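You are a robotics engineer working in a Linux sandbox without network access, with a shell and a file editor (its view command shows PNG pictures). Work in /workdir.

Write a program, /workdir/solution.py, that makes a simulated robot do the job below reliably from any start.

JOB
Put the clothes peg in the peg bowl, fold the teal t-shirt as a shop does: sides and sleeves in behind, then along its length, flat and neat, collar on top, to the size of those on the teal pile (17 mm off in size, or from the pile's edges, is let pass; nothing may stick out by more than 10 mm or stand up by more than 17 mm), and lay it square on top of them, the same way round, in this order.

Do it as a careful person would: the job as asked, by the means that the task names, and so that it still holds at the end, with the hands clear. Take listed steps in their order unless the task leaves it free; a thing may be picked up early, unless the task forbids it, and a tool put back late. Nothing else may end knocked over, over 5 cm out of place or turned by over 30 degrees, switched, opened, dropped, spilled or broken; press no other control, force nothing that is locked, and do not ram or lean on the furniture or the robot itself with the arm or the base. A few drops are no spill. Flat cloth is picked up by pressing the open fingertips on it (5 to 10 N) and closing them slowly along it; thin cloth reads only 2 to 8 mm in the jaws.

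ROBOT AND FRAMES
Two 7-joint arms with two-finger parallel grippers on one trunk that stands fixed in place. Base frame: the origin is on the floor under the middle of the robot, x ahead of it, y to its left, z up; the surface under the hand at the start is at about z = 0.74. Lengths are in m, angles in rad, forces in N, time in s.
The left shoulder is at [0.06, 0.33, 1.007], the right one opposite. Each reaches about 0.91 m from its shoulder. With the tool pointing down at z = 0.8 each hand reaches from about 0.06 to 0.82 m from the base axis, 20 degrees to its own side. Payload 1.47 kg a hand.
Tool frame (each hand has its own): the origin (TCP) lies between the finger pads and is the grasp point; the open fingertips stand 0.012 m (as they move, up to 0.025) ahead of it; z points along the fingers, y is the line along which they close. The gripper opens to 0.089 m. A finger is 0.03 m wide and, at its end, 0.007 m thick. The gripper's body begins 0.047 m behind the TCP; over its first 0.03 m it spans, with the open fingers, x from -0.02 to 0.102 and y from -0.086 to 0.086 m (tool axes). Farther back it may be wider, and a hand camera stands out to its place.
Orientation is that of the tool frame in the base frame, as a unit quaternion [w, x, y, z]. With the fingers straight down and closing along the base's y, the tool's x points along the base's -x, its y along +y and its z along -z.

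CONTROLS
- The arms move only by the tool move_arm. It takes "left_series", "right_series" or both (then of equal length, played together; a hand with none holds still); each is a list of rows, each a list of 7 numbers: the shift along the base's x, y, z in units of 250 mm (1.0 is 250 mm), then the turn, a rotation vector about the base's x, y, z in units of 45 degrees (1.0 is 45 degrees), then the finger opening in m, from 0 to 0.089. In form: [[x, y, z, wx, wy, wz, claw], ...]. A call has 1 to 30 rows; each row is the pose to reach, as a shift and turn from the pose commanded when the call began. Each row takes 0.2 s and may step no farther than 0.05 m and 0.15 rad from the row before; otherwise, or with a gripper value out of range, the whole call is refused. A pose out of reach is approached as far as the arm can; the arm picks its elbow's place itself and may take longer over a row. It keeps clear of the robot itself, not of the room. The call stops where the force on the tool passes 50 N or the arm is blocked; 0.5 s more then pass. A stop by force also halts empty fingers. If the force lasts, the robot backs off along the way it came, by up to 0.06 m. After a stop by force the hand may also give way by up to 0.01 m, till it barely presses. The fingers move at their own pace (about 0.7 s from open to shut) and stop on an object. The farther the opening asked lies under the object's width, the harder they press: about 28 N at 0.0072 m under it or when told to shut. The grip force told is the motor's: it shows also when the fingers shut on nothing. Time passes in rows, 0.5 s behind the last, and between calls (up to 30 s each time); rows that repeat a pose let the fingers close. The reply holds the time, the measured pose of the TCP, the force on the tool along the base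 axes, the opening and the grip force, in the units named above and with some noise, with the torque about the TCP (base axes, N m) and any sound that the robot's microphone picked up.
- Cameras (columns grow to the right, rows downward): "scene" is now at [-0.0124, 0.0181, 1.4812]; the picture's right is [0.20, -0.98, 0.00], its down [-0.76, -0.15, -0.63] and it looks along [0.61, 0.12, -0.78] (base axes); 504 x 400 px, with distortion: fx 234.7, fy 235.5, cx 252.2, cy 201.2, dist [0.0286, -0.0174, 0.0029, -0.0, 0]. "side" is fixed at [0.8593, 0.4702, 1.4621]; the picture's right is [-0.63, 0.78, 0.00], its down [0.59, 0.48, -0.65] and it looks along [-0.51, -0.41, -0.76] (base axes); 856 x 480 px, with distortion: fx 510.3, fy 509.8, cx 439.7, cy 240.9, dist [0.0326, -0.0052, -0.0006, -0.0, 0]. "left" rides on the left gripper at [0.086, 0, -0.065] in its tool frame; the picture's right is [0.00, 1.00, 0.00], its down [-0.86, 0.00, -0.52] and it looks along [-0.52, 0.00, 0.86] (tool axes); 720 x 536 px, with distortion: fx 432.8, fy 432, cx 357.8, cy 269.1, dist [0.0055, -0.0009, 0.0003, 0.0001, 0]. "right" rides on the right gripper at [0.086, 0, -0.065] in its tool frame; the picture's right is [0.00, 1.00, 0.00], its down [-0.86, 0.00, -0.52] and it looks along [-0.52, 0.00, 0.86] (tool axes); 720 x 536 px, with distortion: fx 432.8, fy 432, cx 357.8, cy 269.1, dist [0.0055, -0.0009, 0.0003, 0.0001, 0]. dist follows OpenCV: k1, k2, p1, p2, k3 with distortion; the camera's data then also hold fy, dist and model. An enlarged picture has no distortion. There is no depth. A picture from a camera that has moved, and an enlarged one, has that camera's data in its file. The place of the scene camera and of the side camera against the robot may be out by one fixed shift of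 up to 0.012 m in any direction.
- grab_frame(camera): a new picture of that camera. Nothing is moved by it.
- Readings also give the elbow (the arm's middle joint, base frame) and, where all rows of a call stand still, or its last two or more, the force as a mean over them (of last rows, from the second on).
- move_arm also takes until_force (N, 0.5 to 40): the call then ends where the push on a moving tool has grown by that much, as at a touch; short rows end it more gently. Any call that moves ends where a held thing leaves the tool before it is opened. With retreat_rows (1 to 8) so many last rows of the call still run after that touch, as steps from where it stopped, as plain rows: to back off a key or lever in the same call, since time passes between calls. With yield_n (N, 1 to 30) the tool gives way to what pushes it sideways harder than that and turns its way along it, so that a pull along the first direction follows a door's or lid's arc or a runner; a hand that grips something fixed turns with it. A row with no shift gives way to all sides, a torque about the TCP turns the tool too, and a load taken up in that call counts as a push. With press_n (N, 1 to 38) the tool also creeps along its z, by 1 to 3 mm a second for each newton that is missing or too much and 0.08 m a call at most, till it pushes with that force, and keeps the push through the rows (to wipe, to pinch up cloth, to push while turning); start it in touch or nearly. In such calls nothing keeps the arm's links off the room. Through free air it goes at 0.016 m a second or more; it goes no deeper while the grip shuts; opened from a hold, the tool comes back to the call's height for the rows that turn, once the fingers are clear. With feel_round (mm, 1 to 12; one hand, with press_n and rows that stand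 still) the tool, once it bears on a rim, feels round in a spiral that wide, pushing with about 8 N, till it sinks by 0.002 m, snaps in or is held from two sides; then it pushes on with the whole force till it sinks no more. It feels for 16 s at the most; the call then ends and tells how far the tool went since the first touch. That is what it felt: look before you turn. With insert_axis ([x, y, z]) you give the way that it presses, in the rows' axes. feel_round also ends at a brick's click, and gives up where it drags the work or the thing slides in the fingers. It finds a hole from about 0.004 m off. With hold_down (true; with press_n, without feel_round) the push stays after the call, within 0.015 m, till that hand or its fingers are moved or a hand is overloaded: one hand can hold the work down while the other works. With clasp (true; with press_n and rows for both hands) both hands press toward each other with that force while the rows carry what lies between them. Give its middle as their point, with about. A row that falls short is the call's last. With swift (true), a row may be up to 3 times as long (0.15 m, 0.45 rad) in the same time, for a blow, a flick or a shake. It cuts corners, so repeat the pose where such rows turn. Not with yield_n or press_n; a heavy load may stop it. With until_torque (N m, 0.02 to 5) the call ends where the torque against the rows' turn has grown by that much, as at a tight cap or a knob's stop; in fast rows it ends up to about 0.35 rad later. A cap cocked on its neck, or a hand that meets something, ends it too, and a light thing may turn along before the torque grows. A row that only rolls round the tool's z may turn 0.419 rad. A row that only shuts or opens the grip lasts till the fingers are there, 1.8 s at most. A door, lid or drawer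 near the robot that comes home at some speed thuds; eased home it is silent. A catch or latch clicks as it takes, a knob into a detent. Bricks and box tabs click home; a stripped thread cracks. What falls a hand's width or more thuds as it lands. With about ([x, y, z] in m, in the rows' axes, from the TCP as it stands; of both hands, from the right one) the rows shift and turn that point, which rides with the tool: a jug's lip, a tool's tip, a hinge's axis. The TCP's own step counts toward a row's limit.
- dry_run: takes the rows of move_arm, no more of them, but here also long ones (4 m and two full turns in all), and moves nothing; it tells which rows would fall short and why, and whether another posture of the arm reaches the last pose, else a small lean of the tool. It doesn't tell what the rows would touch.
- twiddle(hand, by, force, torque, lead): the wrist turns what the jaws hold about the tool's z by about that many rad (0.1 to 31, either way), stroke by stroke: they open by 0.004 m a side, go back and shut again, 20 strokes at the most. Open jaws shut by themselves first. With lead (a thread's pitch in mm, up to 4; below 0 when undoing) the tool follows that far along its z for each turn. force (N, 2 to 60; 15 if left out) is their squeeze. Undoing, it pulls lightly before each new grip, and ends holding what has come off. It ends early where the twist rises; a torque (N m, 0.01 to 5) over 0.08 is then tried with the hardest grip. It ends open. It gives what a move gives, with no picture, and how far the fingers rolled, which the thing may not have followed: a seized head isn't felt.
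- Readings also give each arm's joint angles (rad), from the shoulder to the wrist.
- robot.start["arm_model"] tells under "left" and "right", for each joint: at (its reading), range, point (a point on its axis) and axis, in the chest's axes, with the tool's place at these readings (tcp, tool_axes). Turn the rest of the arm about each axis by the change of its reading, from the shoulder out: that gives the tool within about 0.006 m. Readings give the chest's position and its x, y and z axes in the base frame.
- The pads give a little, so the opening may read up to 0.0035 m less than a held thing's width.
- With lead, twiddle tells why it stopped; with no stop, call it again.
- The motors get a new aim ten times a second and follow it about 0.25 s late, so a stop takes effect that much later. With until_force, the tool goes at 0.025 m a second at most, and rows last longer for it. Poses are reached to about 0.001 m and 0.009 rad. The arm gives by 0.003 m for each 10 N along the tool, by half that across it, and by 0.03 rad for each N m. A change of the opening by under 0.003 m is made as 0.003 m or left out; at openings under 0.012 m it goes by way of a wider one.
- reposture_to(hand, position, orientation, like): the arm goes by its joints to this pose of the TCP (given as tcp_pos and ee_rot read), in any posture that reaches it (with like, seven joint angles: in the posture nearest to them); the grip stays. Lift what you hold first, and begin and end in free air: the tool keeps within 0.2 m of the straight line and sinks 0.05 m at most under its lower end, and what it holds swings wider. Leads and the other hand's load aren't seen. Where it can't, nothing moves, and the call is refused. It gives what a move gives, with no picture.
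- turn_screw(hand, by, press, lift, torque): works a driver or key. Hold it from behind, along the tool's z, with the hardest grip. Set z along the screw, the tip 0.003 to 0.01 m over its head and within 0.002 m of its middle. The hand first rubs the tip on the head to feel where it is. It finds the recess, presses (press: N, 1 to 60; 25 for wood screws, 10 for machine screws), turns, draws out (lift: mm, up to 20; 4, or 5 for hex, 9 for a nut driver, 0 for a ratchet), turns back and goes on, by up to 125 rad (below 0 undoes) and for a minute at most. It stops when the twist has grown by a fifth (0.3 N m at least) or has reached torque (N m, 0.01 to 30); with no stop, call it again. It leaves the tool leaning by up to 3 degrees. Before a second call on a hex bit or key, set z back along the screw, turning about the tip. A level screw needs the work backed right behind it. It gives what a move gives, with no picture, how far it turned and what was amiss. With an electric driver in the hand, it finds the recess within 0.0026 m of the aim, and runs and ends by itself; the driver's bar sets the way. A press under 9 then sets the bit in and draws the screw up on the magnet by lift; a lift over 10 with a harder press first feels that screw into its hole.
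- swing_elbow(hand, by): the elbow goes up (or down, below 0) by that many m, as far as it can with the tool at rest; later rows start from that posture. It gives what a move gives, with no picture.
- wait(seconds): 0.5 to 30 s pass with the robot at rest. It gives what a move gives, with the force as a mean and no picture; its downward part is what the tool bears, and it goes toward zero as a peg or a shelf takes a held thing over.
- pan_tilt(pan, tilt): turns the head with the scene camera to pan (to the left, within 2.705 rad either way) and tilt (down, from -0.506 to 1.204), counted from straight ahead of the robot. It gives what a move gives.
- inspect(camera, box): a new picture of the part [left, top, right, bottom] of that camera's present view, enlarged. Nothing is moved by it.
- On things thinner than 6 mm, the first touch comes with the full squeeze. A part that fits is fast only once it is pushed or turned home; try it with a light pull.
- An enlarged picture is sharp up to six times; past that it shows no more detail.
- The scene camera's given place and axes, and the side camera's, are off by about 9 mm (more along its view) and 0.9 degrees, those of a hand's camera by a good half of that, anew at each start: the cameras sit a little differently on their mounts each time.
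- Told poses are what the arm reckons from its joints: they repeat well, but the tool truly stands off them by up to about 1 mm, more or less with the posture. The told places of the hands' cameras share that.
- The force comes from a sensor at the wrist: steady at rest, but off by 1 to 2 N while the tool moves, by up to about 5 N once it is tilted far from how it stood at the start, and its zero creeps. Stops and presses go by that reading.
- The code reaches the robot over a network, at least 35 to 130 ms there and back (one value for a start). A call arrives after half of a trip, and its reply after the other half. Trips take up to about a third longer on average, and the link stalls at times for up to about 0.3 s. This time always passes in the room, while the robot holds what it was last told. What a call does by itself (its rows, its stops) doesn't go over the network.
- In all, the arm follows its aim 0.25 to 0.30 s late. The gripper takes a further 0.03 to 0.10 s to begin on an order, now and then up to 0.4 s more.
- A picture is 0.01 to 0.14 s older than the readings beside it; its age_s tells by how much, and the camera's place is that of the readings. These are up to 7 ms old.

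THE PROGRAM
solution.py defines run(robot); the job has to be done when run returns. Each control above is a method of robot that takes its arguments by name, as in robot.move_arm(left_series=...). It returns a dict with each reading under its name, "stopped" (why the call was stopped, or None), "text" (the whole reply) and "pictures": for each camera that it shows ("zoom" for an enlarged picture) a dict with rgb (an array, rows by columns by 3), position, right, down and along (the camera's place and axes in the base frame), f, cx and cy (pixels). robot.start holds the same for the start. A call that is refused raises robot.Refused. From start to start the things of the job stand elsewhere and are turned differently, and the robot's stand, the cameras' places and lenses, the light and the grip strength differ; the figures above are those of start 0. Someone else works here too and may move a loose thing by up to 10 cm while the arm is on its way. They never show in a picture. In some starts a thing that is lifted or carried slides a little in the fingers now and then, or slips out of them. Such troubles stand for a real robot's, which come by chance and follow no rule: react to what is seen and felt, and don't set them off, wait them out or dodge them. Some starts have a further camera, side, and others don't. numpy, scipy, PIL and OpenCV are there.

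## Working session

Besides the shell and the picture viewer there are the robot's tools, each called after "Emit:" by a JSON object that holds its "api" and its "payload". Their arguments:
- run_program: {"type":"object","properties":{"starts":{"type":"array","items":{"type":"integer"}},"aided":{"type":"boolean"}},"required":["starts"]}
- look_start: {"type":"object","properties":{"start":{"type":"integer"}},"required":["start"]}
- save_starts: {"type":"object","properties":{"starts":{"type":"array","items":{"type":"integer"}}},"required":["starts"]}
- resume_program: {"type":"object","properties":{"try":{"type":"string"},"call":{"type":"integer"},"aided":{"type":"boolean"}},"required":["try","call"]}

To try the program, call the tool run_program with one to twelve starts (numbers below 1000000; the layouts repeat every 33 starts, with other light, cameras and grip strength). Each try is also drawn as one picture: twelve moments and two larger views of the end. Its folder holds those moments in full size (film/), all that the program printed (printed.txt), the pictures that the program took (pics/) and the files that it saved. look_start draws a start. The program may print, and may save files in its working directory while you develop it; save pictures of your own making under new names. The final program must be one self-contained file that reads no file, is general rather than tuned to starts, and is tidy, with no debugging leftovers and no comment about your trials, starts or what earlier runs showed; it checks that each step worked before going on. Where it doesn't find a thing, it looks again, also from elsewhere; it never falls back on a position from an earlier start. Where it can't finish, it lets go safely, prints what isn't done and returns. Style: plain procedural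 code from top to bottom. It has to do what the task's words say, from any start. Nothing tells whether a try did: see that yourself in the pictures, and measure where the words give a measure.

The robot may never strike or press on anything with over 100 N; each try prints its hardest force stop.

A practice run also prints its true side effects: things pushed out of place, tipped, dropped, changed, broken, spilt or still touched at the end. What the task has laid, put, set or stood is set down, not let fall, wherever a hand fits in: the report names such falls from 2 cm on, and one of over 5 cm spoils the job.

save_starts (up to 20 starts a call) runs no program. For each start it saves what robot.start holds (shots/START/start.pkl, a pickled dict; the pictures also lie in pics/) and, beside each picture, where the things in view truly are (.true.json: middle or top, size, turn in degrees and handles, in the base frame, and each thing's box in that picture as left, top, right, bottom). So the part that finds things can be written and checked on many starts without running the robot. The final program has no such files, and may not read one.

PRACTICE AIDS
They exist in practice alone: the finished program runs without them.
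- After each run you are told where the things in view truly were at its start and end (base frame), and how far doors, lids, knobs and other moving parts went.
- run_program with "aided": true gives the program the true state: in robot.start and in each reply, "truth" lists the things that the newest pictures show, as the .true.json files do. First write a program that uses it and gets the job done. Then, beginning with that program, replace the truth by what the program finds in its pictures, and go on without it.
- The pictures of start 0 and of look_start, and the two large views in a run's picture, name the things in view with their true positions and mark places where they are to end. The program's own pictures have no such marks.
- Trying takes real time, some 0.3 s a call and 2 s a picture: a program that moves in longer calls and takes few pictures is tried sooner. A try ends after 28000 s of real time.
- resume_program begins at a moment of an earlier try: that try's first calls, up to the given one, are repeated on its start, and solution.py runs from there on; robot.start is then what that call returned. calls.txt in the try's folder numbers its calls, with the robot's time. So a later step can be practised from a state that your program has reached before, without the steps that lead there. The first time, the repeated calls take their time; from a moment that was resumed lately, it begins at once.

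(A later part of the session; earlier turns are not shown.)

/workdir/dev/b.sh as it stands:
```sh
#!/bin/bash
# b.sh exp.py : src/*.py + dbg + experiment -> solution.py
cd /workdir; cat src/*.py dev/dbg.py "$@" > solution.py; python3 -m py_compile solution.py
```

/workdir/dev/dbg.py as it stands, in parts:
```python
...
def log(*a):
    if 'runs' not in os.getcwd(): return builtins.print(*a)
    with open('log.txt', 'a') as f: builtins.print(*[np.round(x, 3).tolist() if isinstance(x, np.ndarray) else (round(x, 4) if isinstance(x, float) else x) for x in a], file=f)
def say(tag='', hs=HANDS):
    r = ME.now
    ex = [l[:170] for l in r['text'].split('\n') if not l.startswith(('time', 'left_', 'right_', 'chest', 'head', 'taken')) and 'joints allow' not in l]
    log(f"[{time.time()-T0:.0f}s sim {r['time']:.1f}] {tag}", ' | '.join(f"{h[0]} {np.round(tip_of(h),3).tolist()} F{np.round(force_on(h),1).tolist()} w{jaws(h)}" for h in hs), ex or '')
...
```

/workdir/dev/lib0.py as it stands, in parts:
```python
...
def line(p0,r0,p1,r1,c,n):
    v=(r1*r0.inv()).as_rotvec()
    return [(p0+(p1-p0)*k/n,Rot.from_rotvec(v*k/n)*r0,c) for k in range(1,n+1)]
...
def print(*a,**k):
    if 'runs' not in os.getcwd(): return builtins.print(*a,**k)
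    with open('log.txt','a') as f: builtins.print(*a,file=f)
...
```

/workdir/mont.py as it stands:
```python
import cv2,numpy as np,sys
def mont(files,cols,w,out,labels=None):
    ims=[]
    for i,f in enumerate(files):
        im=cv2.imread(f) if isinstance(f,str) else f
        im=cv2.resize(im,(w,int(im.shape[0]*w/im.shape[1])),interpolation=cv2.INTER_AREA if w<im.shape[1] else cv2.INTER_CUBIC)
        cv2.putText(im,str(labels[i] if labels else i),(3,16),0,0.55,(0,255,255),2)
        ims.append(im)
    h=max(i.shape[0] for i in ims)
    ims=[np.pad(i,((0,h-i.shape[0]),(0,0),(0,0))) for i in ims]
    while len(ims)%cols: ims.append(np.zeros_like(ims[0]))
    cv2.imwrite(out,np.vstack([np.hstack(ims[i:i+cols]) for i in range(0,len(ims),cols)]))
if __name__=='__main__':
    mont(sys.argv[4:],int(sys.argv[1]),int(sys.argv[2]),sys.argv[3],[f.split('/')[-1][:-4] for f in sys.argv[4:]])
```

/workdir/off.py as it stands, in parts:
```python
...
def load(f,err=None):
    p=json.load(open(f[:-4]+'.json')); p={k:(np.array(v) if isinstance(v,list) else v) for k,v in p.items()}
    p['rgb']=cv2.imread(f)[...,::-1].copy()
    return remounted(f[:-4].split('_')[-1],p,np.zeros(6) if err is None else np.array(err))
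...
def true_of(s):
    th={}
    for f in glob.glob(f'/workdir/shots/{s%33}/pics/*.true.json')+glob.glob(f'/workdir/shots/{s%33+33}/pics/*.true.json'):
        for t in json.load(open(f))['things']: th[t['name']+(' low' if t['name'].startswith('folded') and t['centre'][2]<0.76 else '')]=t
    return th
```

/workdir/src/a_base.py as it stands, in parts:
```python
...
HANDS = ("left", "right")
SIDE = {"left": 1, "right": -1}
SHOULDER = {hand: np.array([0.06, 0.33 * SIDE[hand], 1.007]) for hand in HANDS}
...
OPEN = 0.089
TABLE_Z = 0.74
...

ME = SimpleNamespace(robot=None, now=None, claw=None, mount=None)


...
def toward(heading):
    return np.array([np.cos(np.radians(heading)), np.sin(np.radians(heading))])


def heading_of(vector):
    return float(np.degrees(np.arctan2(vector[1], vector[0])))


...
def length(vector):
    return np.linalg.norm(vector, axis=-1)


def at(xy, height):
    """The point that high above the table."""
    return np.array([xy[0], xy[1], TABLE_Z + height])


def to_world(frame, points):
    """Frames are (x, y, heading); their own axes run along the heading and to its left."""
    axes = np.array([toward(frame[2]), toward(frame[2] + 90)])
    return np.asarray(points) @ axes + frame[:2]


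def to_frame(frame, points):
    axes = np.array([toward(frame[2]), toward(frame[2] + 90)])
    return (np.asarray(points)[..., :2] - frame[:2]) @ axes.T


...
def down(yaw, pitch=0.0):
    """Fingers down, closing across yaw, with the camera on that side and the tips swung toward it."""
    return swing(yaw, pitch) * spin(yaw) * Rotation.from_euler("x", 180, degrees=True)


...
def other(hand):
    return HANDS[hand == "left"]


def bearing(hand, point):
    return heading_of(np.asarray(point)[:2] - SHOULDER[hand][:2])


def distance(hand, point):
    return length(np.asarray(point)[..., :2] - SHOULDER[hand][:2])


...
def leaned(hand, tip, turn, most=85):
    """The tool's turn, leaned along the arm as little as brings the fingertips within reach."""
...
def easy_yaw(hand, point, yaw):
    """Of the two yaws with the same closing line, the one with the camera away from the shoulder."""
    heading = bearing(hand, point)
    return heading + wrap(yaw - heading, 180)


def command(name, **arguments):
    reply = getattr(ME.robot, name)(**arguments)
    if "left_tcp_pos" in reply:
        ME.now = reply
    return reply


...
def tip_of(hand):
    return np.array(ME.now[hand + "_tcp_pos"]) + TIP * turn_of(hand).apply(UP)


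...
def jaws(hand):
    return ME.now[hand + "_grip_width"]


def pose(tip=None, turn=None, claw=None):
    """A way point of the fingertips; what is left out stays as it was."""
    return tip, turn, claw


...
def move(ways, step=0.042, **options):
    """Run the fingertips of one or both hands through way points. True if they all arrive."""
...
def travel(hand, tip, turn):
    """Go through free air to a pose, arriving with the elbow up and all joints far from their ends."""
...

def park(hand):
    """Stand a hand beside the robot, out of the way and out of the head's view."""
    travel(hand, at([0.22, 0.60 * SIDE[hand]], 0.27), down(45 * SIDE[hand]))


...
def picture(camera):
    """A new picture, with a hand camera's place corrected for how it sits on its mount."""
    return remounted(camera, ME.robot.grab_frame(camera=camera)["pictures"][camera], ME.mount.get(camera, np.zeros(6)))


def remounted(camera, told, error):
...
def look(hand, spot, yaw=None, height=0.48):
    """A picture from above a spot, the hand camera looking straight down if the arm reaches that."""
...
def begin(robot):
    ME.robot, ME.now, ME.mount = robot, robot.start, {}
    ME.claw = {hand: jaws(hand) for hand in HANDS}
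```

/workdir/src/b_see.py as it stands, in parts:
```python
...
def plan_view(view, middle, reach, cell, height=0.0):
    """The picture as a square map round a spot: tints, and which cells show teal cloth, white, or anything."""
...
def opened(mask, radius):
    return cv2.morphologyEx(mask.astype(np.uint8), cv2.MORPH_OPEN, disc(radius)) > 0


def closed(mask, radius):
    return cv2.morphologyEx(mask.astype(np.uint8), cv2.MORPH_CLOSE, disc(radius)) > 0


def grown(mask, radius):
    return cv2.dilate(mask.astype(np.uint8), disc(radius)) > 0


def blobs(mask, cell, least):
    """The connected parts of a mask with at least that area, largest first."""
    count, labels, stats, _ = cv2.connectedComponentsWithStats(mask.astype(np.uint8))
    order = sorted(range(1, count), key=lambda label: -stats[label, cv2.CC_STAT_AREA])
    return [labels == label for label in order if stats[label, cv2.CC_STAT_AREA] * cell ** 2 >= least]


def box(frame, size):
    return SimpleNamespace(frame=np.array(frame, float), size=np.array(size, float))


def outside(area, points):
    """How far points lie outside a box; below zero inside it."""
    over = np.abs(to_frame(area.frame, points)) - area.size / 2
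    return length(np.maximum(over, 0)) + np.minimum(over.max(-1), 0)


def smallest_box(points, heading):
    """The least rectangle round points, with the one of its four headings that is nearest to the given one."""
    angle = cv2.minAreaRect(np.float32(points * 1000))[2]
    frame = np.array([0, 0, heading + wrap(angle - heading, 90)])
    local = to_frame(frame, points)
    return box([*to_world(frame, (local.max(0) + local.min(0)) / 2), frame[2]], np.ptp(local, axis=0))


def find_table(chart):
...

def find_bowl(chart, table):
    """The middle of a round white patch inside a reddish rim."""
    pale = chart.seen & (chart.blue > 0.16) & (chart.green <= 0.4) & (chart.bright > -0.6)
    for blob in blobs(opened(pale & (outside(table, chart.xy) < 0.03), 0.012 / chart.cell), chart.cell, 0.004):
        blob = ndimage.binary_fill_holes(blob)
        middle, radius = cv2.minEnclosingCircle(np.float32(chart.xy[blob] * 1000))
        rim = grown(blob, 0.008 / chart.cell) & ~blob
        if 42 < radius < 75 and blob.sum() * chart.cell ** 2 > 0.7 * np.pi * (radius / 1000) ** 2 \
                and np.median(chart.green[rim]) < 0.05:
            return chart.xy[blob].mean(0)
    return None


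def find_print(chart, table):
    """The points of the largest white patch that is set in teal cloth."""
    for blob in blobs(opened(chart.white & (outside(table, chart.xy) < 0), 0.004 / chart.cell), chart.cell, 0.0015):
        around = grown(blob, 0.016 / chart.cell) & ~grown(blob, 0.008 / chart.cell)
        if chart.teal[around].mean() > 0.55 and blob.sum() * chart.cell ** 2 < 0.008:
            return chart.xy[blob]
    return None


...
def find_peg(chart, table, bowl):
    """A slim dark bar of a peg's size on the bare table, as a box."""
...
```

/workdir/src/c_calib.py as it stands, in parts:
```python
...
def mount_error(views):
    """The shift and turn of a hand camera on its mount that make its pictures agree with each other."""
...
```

View /workdir/v/a.png

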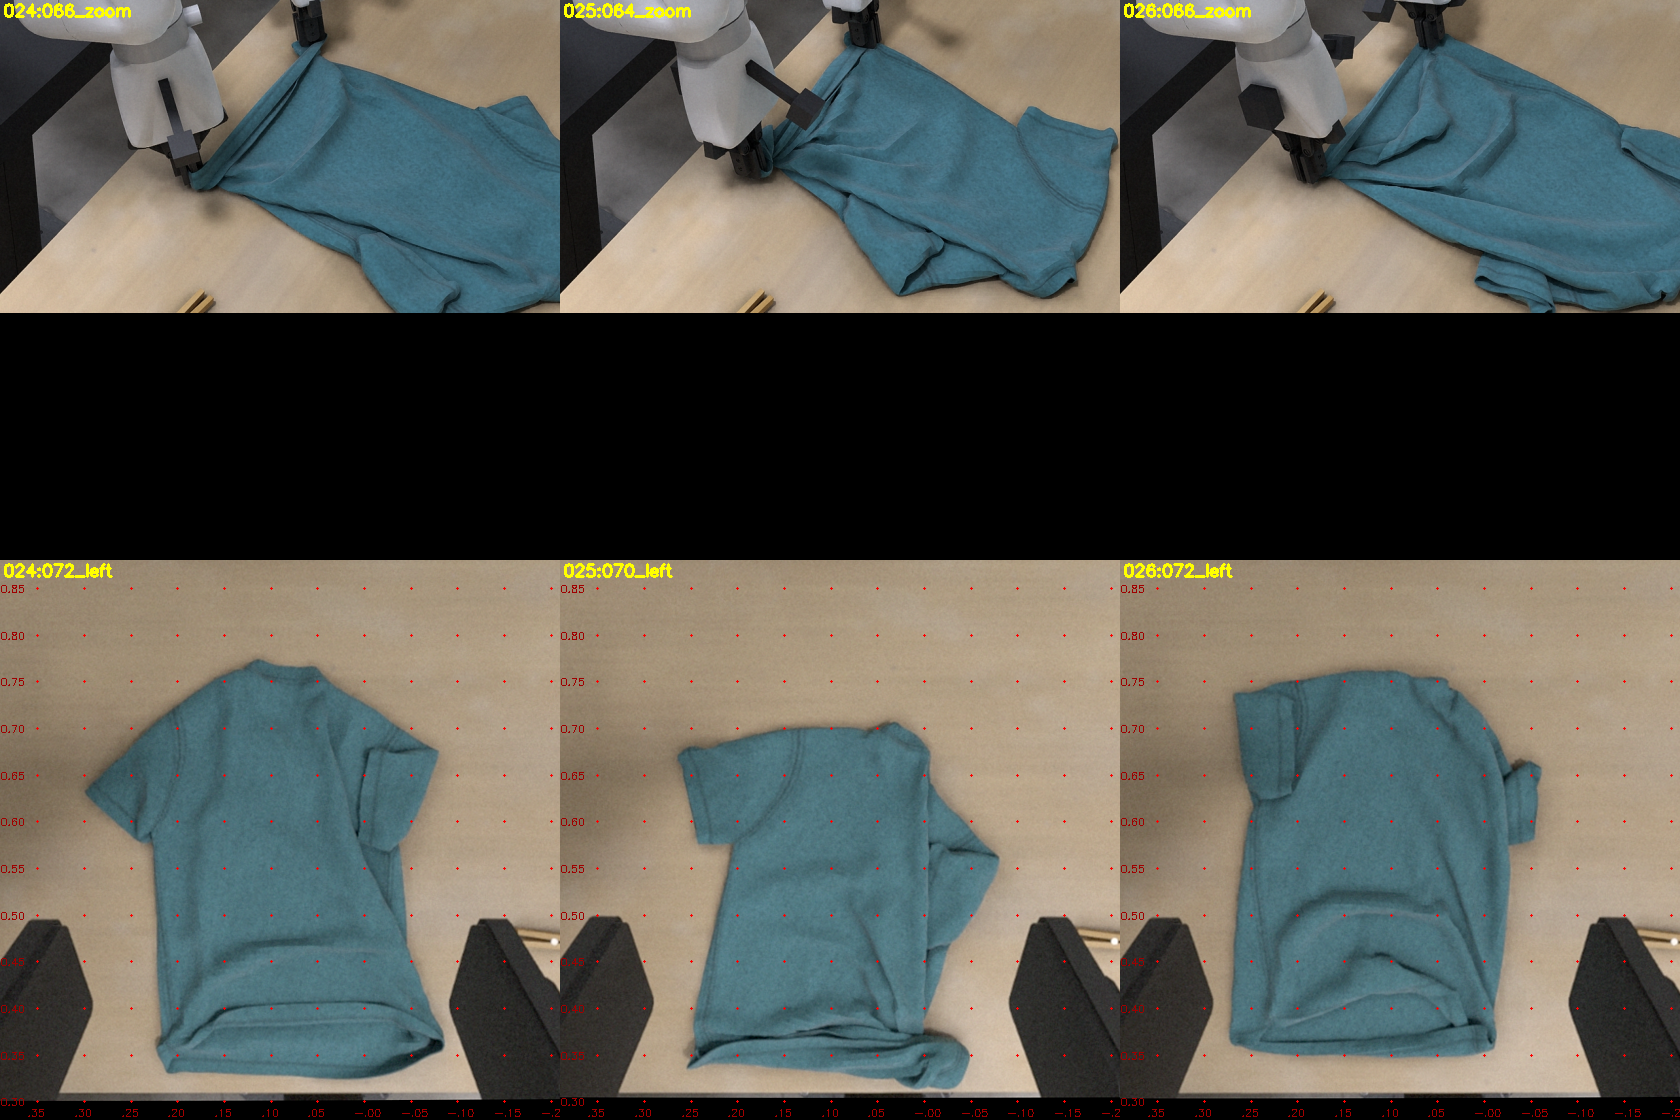

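```bash
cd /workdir
cat > src/e_peg.py <<'E'


# ---------------------------------------------------------------- survey

def head_survey():
    """The table and roughly where the things on it are, as the head camera shows them."""
    pan, tilt = ME.robot.start["head pan, tilt"]
    for turn, nod in ((0, 0), (-0.35, 0), (0.35, 0), (0, 0.2)):
        if turn or nod:
            command("pan_tilt", pan=float(pan + turn), tilt=float(min(tilt + nod, 1.2)))
        view = picture("scene")
        low, high = (plan_view(view, (0.7, 0.2), 1.2, 0.004, height) for height in (0.0, 0.04))
        table = find_table(low)
        bowl, patch = (None, None) if table is None else (find_bowl(high, table), find_print(high, table))
        if bowl is not None and patch is not None:
            return table, bowl, patch.mean(0)
    raise Unfinished("the table with the bowl and the pile was not found")


def calibrate(hand, spot):
    """Work out how the hand's camera sits from pictures of one spot, and return these corrected."""
    spot = spot + (SHOULDER[hand][:2] - spot) * max(0, 1 - 0.58 / distance(hand, spot))
    frame, views = np.array([*spot, bearing(hand, spot)]), []
    stands = (((0, 0.07), -65, 0.40), ((-0.13, 0), 0, 0.52), ((0, -0.07), 65, 0.40), ((0.04, 0), 0, 0.32),
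              ((-0.05, 0.1), -30, 0.45), ((-0.05, -0.1), 30, 0.45))
    for offset, yaw, height in stands:
        views.append(look(hand, to_world(frame, offset), frame[2] + yaw, height))
        error = mount_error(views) if len(views) >= 4 else None
        if error is not None:
            ME.mount[hand] = error
            break
    return [remounted(hand, view.told, ME.mount.get(hand, np.zeros(6))) for view in views]


def true_front(table, views):
    """The table, moved so that its front edge lies where the hand cameras show it."""
    points = []
    for view in views:
        chart = plan_view(view, view.place[:2], 0.5, 0.003)
        wood = opened(chart.wood, 4)
        edge = wood & grown(opened(chart.seen & ~chart.wood & (chart.green < 0.3), 6), 2)
        local = to_frame(table.frame, chart.xy[edge])
        points.append(local[np.abs(local[:, 0] + table.size[0] / 2) < 0.04])
    along, across = np.vstack(points).T
    if len(along) < 100:
        return table
    offset, slope = least_squares(lambda line: np.append(line[0] + line[1] * across - along, 0.1 * line[1]),
                                  [np.median(along), 0], loss="cauchy", f_scale=0.003).x
    front = np.array([*to_world(table.frame, [offset, 0]), table.frame[2] - np.degrees(slope)])
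    return box([*to_world(front, [table.size[0] / 2, 0]), front[2]], table.size)


def nearer_hand(*points):
    return min(HANDS, key=lambda hand: max(max(distance(hand, p), 1.0 - distance(hand, p) * 1.2) for p in points))


def square_up(outline, heading):
    """The box round an oblong outline, turned to lie along its two long sides."""
    area = smallest_box(outline, heading)
    local = to_frame(area.frame, outline)
    sides = [local[(np.abs(local[:, 0]) < 0.33 * area.size[0]) & (side * local[:, 1] > 0)] for side in (1, -1)]
    frame = area.frame + [0, 0, np.degrees(np.mean([np.polyfit(*side.T, 1)[0] for side in sides]))]
    local = to_frame(frame, outline)
    return box([*to_world(frame, (local.max(0) + local.min(0)) / 2), frame[2]], np.ptp(local, axis=0))


def measure_pile(near):
    """The top shirt of the pile as a box, headed from its print toward its collar."""
    for attempt in range(5):
        hand = nearer_hand(near)
        view = look(hand, near, None, 0.40 + 0.02 * attempt)
        chart = plan_view(view, near, 0.35, 0.001, PILE_HEIGHT - 0.008)
        patch = find_print(chart, box([*near, 0], [0.5, 0.5]))
        if patch is None:
            near = head_survey()[2]
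            continue
        spot = patch.mean(0)
        axis = np.linalg.eigh(np.cov(patch.T))[1][:, 1]
        guess = max((box([*(spot + 0.072 * way), heading_of(way)], [0.22, 0.18]) for way in (axis, -axis)),
                    key=lambda area: chart.teal[outside(area, chart.xy) < 0].mean())
        cloth = opened(closed(chart.teal | chart.white, 2) & (outside(guess, chart.xy) < 0.016), 7)
        pile = square_up(border(chart, blobs(cloth, chart.cell, 0)[0]), guess.frame[2])
        if length(pile.frame[:2] - near) < 0.035 and chart.seen[outside(pile, chart.xy) < 0.004].all():
            return pile
        near = pile.frame[:2]
    raise Unfinished("the pile could not be measured")


def survey():
    for hand in HANDS:
        park(hand)
    table, ME.bowl, patch = head_survey()
    views = calibrate("right", (patch + ME.bowl) / 2)
    park("right")
    views += calibrate("left", patch + [0, 0.12])
    park("left")
    ME.table = true_front(table, views)
    ME.pile = measure_pile(patch + 0.07 * toward(table.frame[2]))


# ---------------------------------------------------------------- the peg

def clear_way(hand):
    """Park the other hand unless it stands parked."""
    if length(tip_of(other(hand))[:2] - parking(other(hand))) > 0.03:
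        park(other(hand))


def spot_bowl(hand):
    """Look at the bowl from above, note its place, and tell whether the peg lies in it."""
    for _ in range(3):
        view = look(hand, ME.bowl - 0.03 * toward(bearing(hand, ME.bowl)), None, 0.38)
        middle = find_bowl(plan_view(view, ME.bowl, 0.25, 0.0015, BOWL_HEIGHT), ME.table)
        if middle is not None:
            ME.bowl = middle
            chart = plan_view(view, middle, 0.06, 0.001, 0.012)
            inside = length(chart.xy - middle) < 0.044
            wooden = inside & (chart.blue < np.percentile(chart.blue[inside], 70) - 0.3)
            return bool(blobs(closed(wooden, 3), chart.cell, 0.0003))
        park(hand)
        ME.bowl = head_survey()[1]
    raise Unfinished("the bowl was not found")


def spot_peg():
    """Where the peg lies: from the head camera, or else from the hands' cameras over the table."""
    for hand in HANDS:
        clear_way(hand)
    peg = find_peg(plan_view(picture("scene"), ME.table.frame[:2], 0.85, 0.003, 0.006), ME.table, ME.bowl)
    for hand, spot in (("right", (0.45, -0.1)), ("left", (0.45, 0.3)), ("right", (0.5, -0.45)), ("left", (0.5, 0.65))):
        if peg is None:
            clear_way(hand)
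            peg = find_peg(plan_view(look(hand, np.array(spot)), spot, 0.45, 0.002, 0.006), ME.table, ME.bowl)
    return peg


def pick_peg(hand, peg):
    """Take the peg across its middle, looking at it once more from close above."""
    for _ in range(4):
        spot = peg.frame[:2]
        turn = leaned(hand, at(spot, 0.003), down(easy_yaw(hand, spot, peg.frame[2])))
        travel(hand, at(spot, 0.13), turn)
        peg = find_peg(plan_view(picture(hand), spot, 0.16, 0.001, 0.008), ME.table, ME.bowl)
        if peg is None:
            return False
        if length(peg.frame[:2] - spot) < 0.03:
            break
    spot = peg.frame[:2]
    turn = leaned(hand, at(spot, 0.003), down(easy_yaw(hand, spot, peg.frame[2])))
    move({hand: [pose(at(spot, 0.08), turn, 0.036), pose(at(spot, 0.03))]})
    move({hand: [pose(at(spot, 0.0035))]}, step=0.015, until_force=6)
    if tip_of(hand)[2] < TABLE_Z + 0.008:
        move({hand: [pose(claw=0.0)]})
    move({hand: [pose(at(spot, 0.085))]})
    return ME.claw[hand] == 0 and 0.008 < jaws(hand) < 0.024


def set_in_bowl(hand):
    """Carry the held peg over the bowl, lower it till it touches and let go."""
    for _ in range(3):
        spot = ME.bowl
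        turn = leaned(hand, at(spot, 0.005), down(bearing(hand, spot)))
        move({hand: [pose(at(spot, 0.085), turn)]})
        middle = find_bowl(plan_view(picture(hand), spot, 0.2, 0.0015, BOWL_HEIGHT), ME.table, hidden=True)
        ME.bowl = middle if middle is not None else head_survey()[1]
        if length(ME.bowl - spot) < 0.02:
            break
    if jaws(hand) > 0.008:
        move({hand: [pose(at(ME.bowl, 0.085)), pose(at(ME.bowl, 0.055))]})
        move({hand: [pose(at(ME.bowl, 0.003))]}, step=0.02, until_force=3)
        move({hand: [pose(claw=0.028)]})
        move({hand: [pose(at(ME.bowl, 0.13))]})


def stow_peg():
    for _ in range(6):
        peg = spot_peg()
        hand = nearer_hand(ME.bowl, ME.bowl if peg is None else peg.frame[:2])
        clear_way(hand)
        if spot_bowl(hand):
            return
        if peg is not None and pick_peg(hand, peg):
            set_in_bowl(hand)
            if spot_bowl(hand):
                return
        if ME.claw[hand] < OPEN:
            move({hand: [pose(claw=OPEN)]})
        park(hand)
    raise Unfinished("the peg is not in the bowl")
E
python3 - <<'E'
s=open('/workdir/src/a_base.py').read()
s=s.replace('''ME = SimpleNamespace(robot=None, now=None, claw=None, mount=None)
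''','''PILE_HEIGHT, BOWL_HEIGHT, BOWL_RADIUS = 0.042, 0.044, 0.063

ME = SimpleNamespace(robot=None, now=None, claw=None, mount=None, table=None, bowl=None, pile=None)


class Unfinished(Exception):
    """A step of the job that could not be done."""
''')
s=s.replace('''def park(hand):
    """Stand a hand beside the robot, out of the way and out of the head's view."""
    travel(hand, at([0.22, 0.60 * SIDE[hand]], 0.27), down(45 * SIDE[hand]))''','''def parking(hand):
    return np.array([0.22, 0.60 * SIDE[hand]])


def park(hand):
    """Stand a hand beside the robot, out of the way and out of the head's view."""
    travel(hand, at(parking(hand), 0.27), down(45 * SIDE[hand]))''')
open('/workdir/src/a_base.py','w').write(s)
s=open('/workdir/src/b_see.py').read()
a=s.index('def find_bowl'); b=s.index('def find_print')
s=s[:a]+'''def find_bowl(chart, table, hidden=False):
    """The middle of a round pale patch inside a reddish rim, which may be partly hidden."""
    pale = chart.seen & (chart.blue > 0.16) & (chart.green <= 0.4) & (chart.bright > -0.75)
    for blob in blobs(opened(pale & (outside(table, chart.xy) < 0.03), 0.009 / chart.cell), chart.cell, 0.003):
        edge = border(chart, blob)
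        reddish = grown(chart.seen & (chart.green < -0.05) & (chart.blue < 0.05), max(1, 0.004 / chart.cell))
        rim = edge[reddish[tuple(np.round((edge - chart.xy[0, 0]) / chart.cell).astype(int).T)]]
        middle, radius = cv2.minEnclosingCircle(np.float32(edge * 1000))
        circle = np.append(middle, radius) / 1000
        if len(rim) > 0.3 * len(edge):
            circle = least_squares(lambda c: length(rim - c[:2]) - c[2], circle, loss="cauchy", f_scale=0.002).x
        elif chart.cell < 0.003:
            continue
        share = ndimage.binary_fill_holes(blob).sum() * chart.cell ** 2 / (np.pi * circle[2] ** 2)
        if 0.042 < circle[2] < 0.072 and share > (0.4 if hidden else 0.65) \\
                and np.median(chart.green[grown(blob, 0.008 / chart.cell) & ~blob]) < 0.1:
            return circle[:2]
    return None


'''+s[b:]
s=s.replace('''def box(frame, size):''','''def border(chart, blob):
    cells = max(cv2.findContours(blob.astype(np.uint8), cv2.RETR_EXTERNAL, cv2.CHAIN_APPROX_NONE)[0], key=len)[:, 0]
    return chart.xy[cells[:, 1], cells[:, 0]]


def box(frame, size):''')
open('/workdir/src/b_see.py','w').write(s)
E
cat > t1.py <<'E'
from off import *
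for f in sorted(glob.glob('runs/021*/pics/004_scene.png'))+sorted(glob.glob('runs/022*/pics/00[45]_scene.png')):
    s=int(f.split('start')[1].split('/')[0]); v=load(f); T=true_of(s)
    tb=find_table(plan_view(v,(0.7,0.2),1.2,0.004)); b=find_bowl(plan_view(v,(0.7,0.2),1.2,0.004,0.04),tb)
    out=[None if b is None else np.round((b-T['peg bowl']['centre'][:2])*1000).astype(int).tolist()]
    if '022' in f:
        for g in sorted(glob.glob(f[:-13]+'*right.png'))[1:4]:
            b=find_bowl(plan_view(load(g),T['peg bowl']['centre'][:2],0.25,0.0015,0.044),tb); out.append(None if b is None else np.round((b-T['peg bowl']['centre'][:2])*1000).astype(int).tolist())
        out.append(true_front(tb,[load(g) for g in sorted(glob.glob(f[:-13]+'*t.png'))[2:]]).frame.round(3)); out.append(tb.frame.round(3))
    print(s,*out)
E
python3 t1.py
cat > dev/x4.py <<'E'
def run(robot):
    begin(robot)
    survey(); say('survey'); log('mount',{h:np.round(np.append(e[:3]*1000,np.degrees(e[3:])),2).tolist() for h,e in ME.mount.items()})
    P=TR.get('folded teal t-shirt'); log('table',ME.table.frame,ME.table.size,'pile',ME.pile.frame,ME.pile.size,'err',P and ME.pile.frame-[*P['centre'][:2],P['yaw']+90])
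    stow_peg(); say('peg'); log(ME.bowl-TR['peg bowl']['centre'][:2],TR['clothes peg'])
    pickle.dump(dict(table=ME.table,pile=ME.pile,bowl=ME.bowl,mount=ME.mount),open('lay.pkl','wb'))
E
dev/b.sh dev/x4.py
```

```text
0 [-17, 15]
1 [-12, 9]
10 [11, 7]
11 [-8, -6]
2 [6, 3]
3 [11, 1]
4 [8, 10]
5 [15, 12]
6 [6, -5]
7 [8, 6]
8 [26, -4]
9 [5, 3]
12 [24, -5] [2, 4] [-5, 5] [-8, -4] [ 0.714  0.403 -0.458] [ 0.714  0.403 -0.458]
15 [3, 16] [-6, -3] [-1, -3] None [ 0.727 -0.02   0.651] [ 0.717 -0.032 -1.296]
16 [-2, 5] [-2, 7] [-8, 6] [-8, 0] [ 0.723  0.347 -1.186] [0.7   0.354 0.   ]
18 [17, 6] [5, 0] [4, 2] [2, 1] [0.664 0.36  0.   ] [0.664 0.36  0.   ]
22 [-16, -18] None [0, -2] [-1, 0] [0.567 0.38  0.469] [ 0.546  0.371 -1.134]
23 [2, 9] [1, -4] [5, -1] [2, 3] [ 0.64   0.609 -0.006] [0.62  0.612 0.339]
29 [12, -3] None [3, 6] [-1, 3] [0.628 0.146 0.241] [0.622 0.144 0.   ]
58 [1, -8] [-4, -1] [-1, -7] None [ 0.687 -0.028 -0.182] [ 0.666 -0.024  0.49 ]
```

```bash
cd /workdir && ls && wc -l src/* dev/*
```

```text
__pycache__
dev
last.sh
mont.py
off.py
pics
runs
shots
show.py
solution.py
src
start0
t1.py
t2.py
t3.py
top.py
tv.py
v
  275 src/a_base.py
  150 src/b_see.py
   45 src/c_calib.py
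   38 src/d_cloth.py
  189 src/e_peg.py
    3 dev/b.sh
   29 dev/dbg.py
   15 dev/e1.py
   17 dev/e2.py
    6 dev/e3.py
   13 dev/e4.py
   24 dev/e5.py
   13 dev/e6.py
   17 dev/lay.py
  173 dev/lib0.py
    2 dev/mk.sh
   17 dev/x1.py
   13 dev/x2.py
   31 dev/x3.py
    6 dev/x4.py
 1076 total
```

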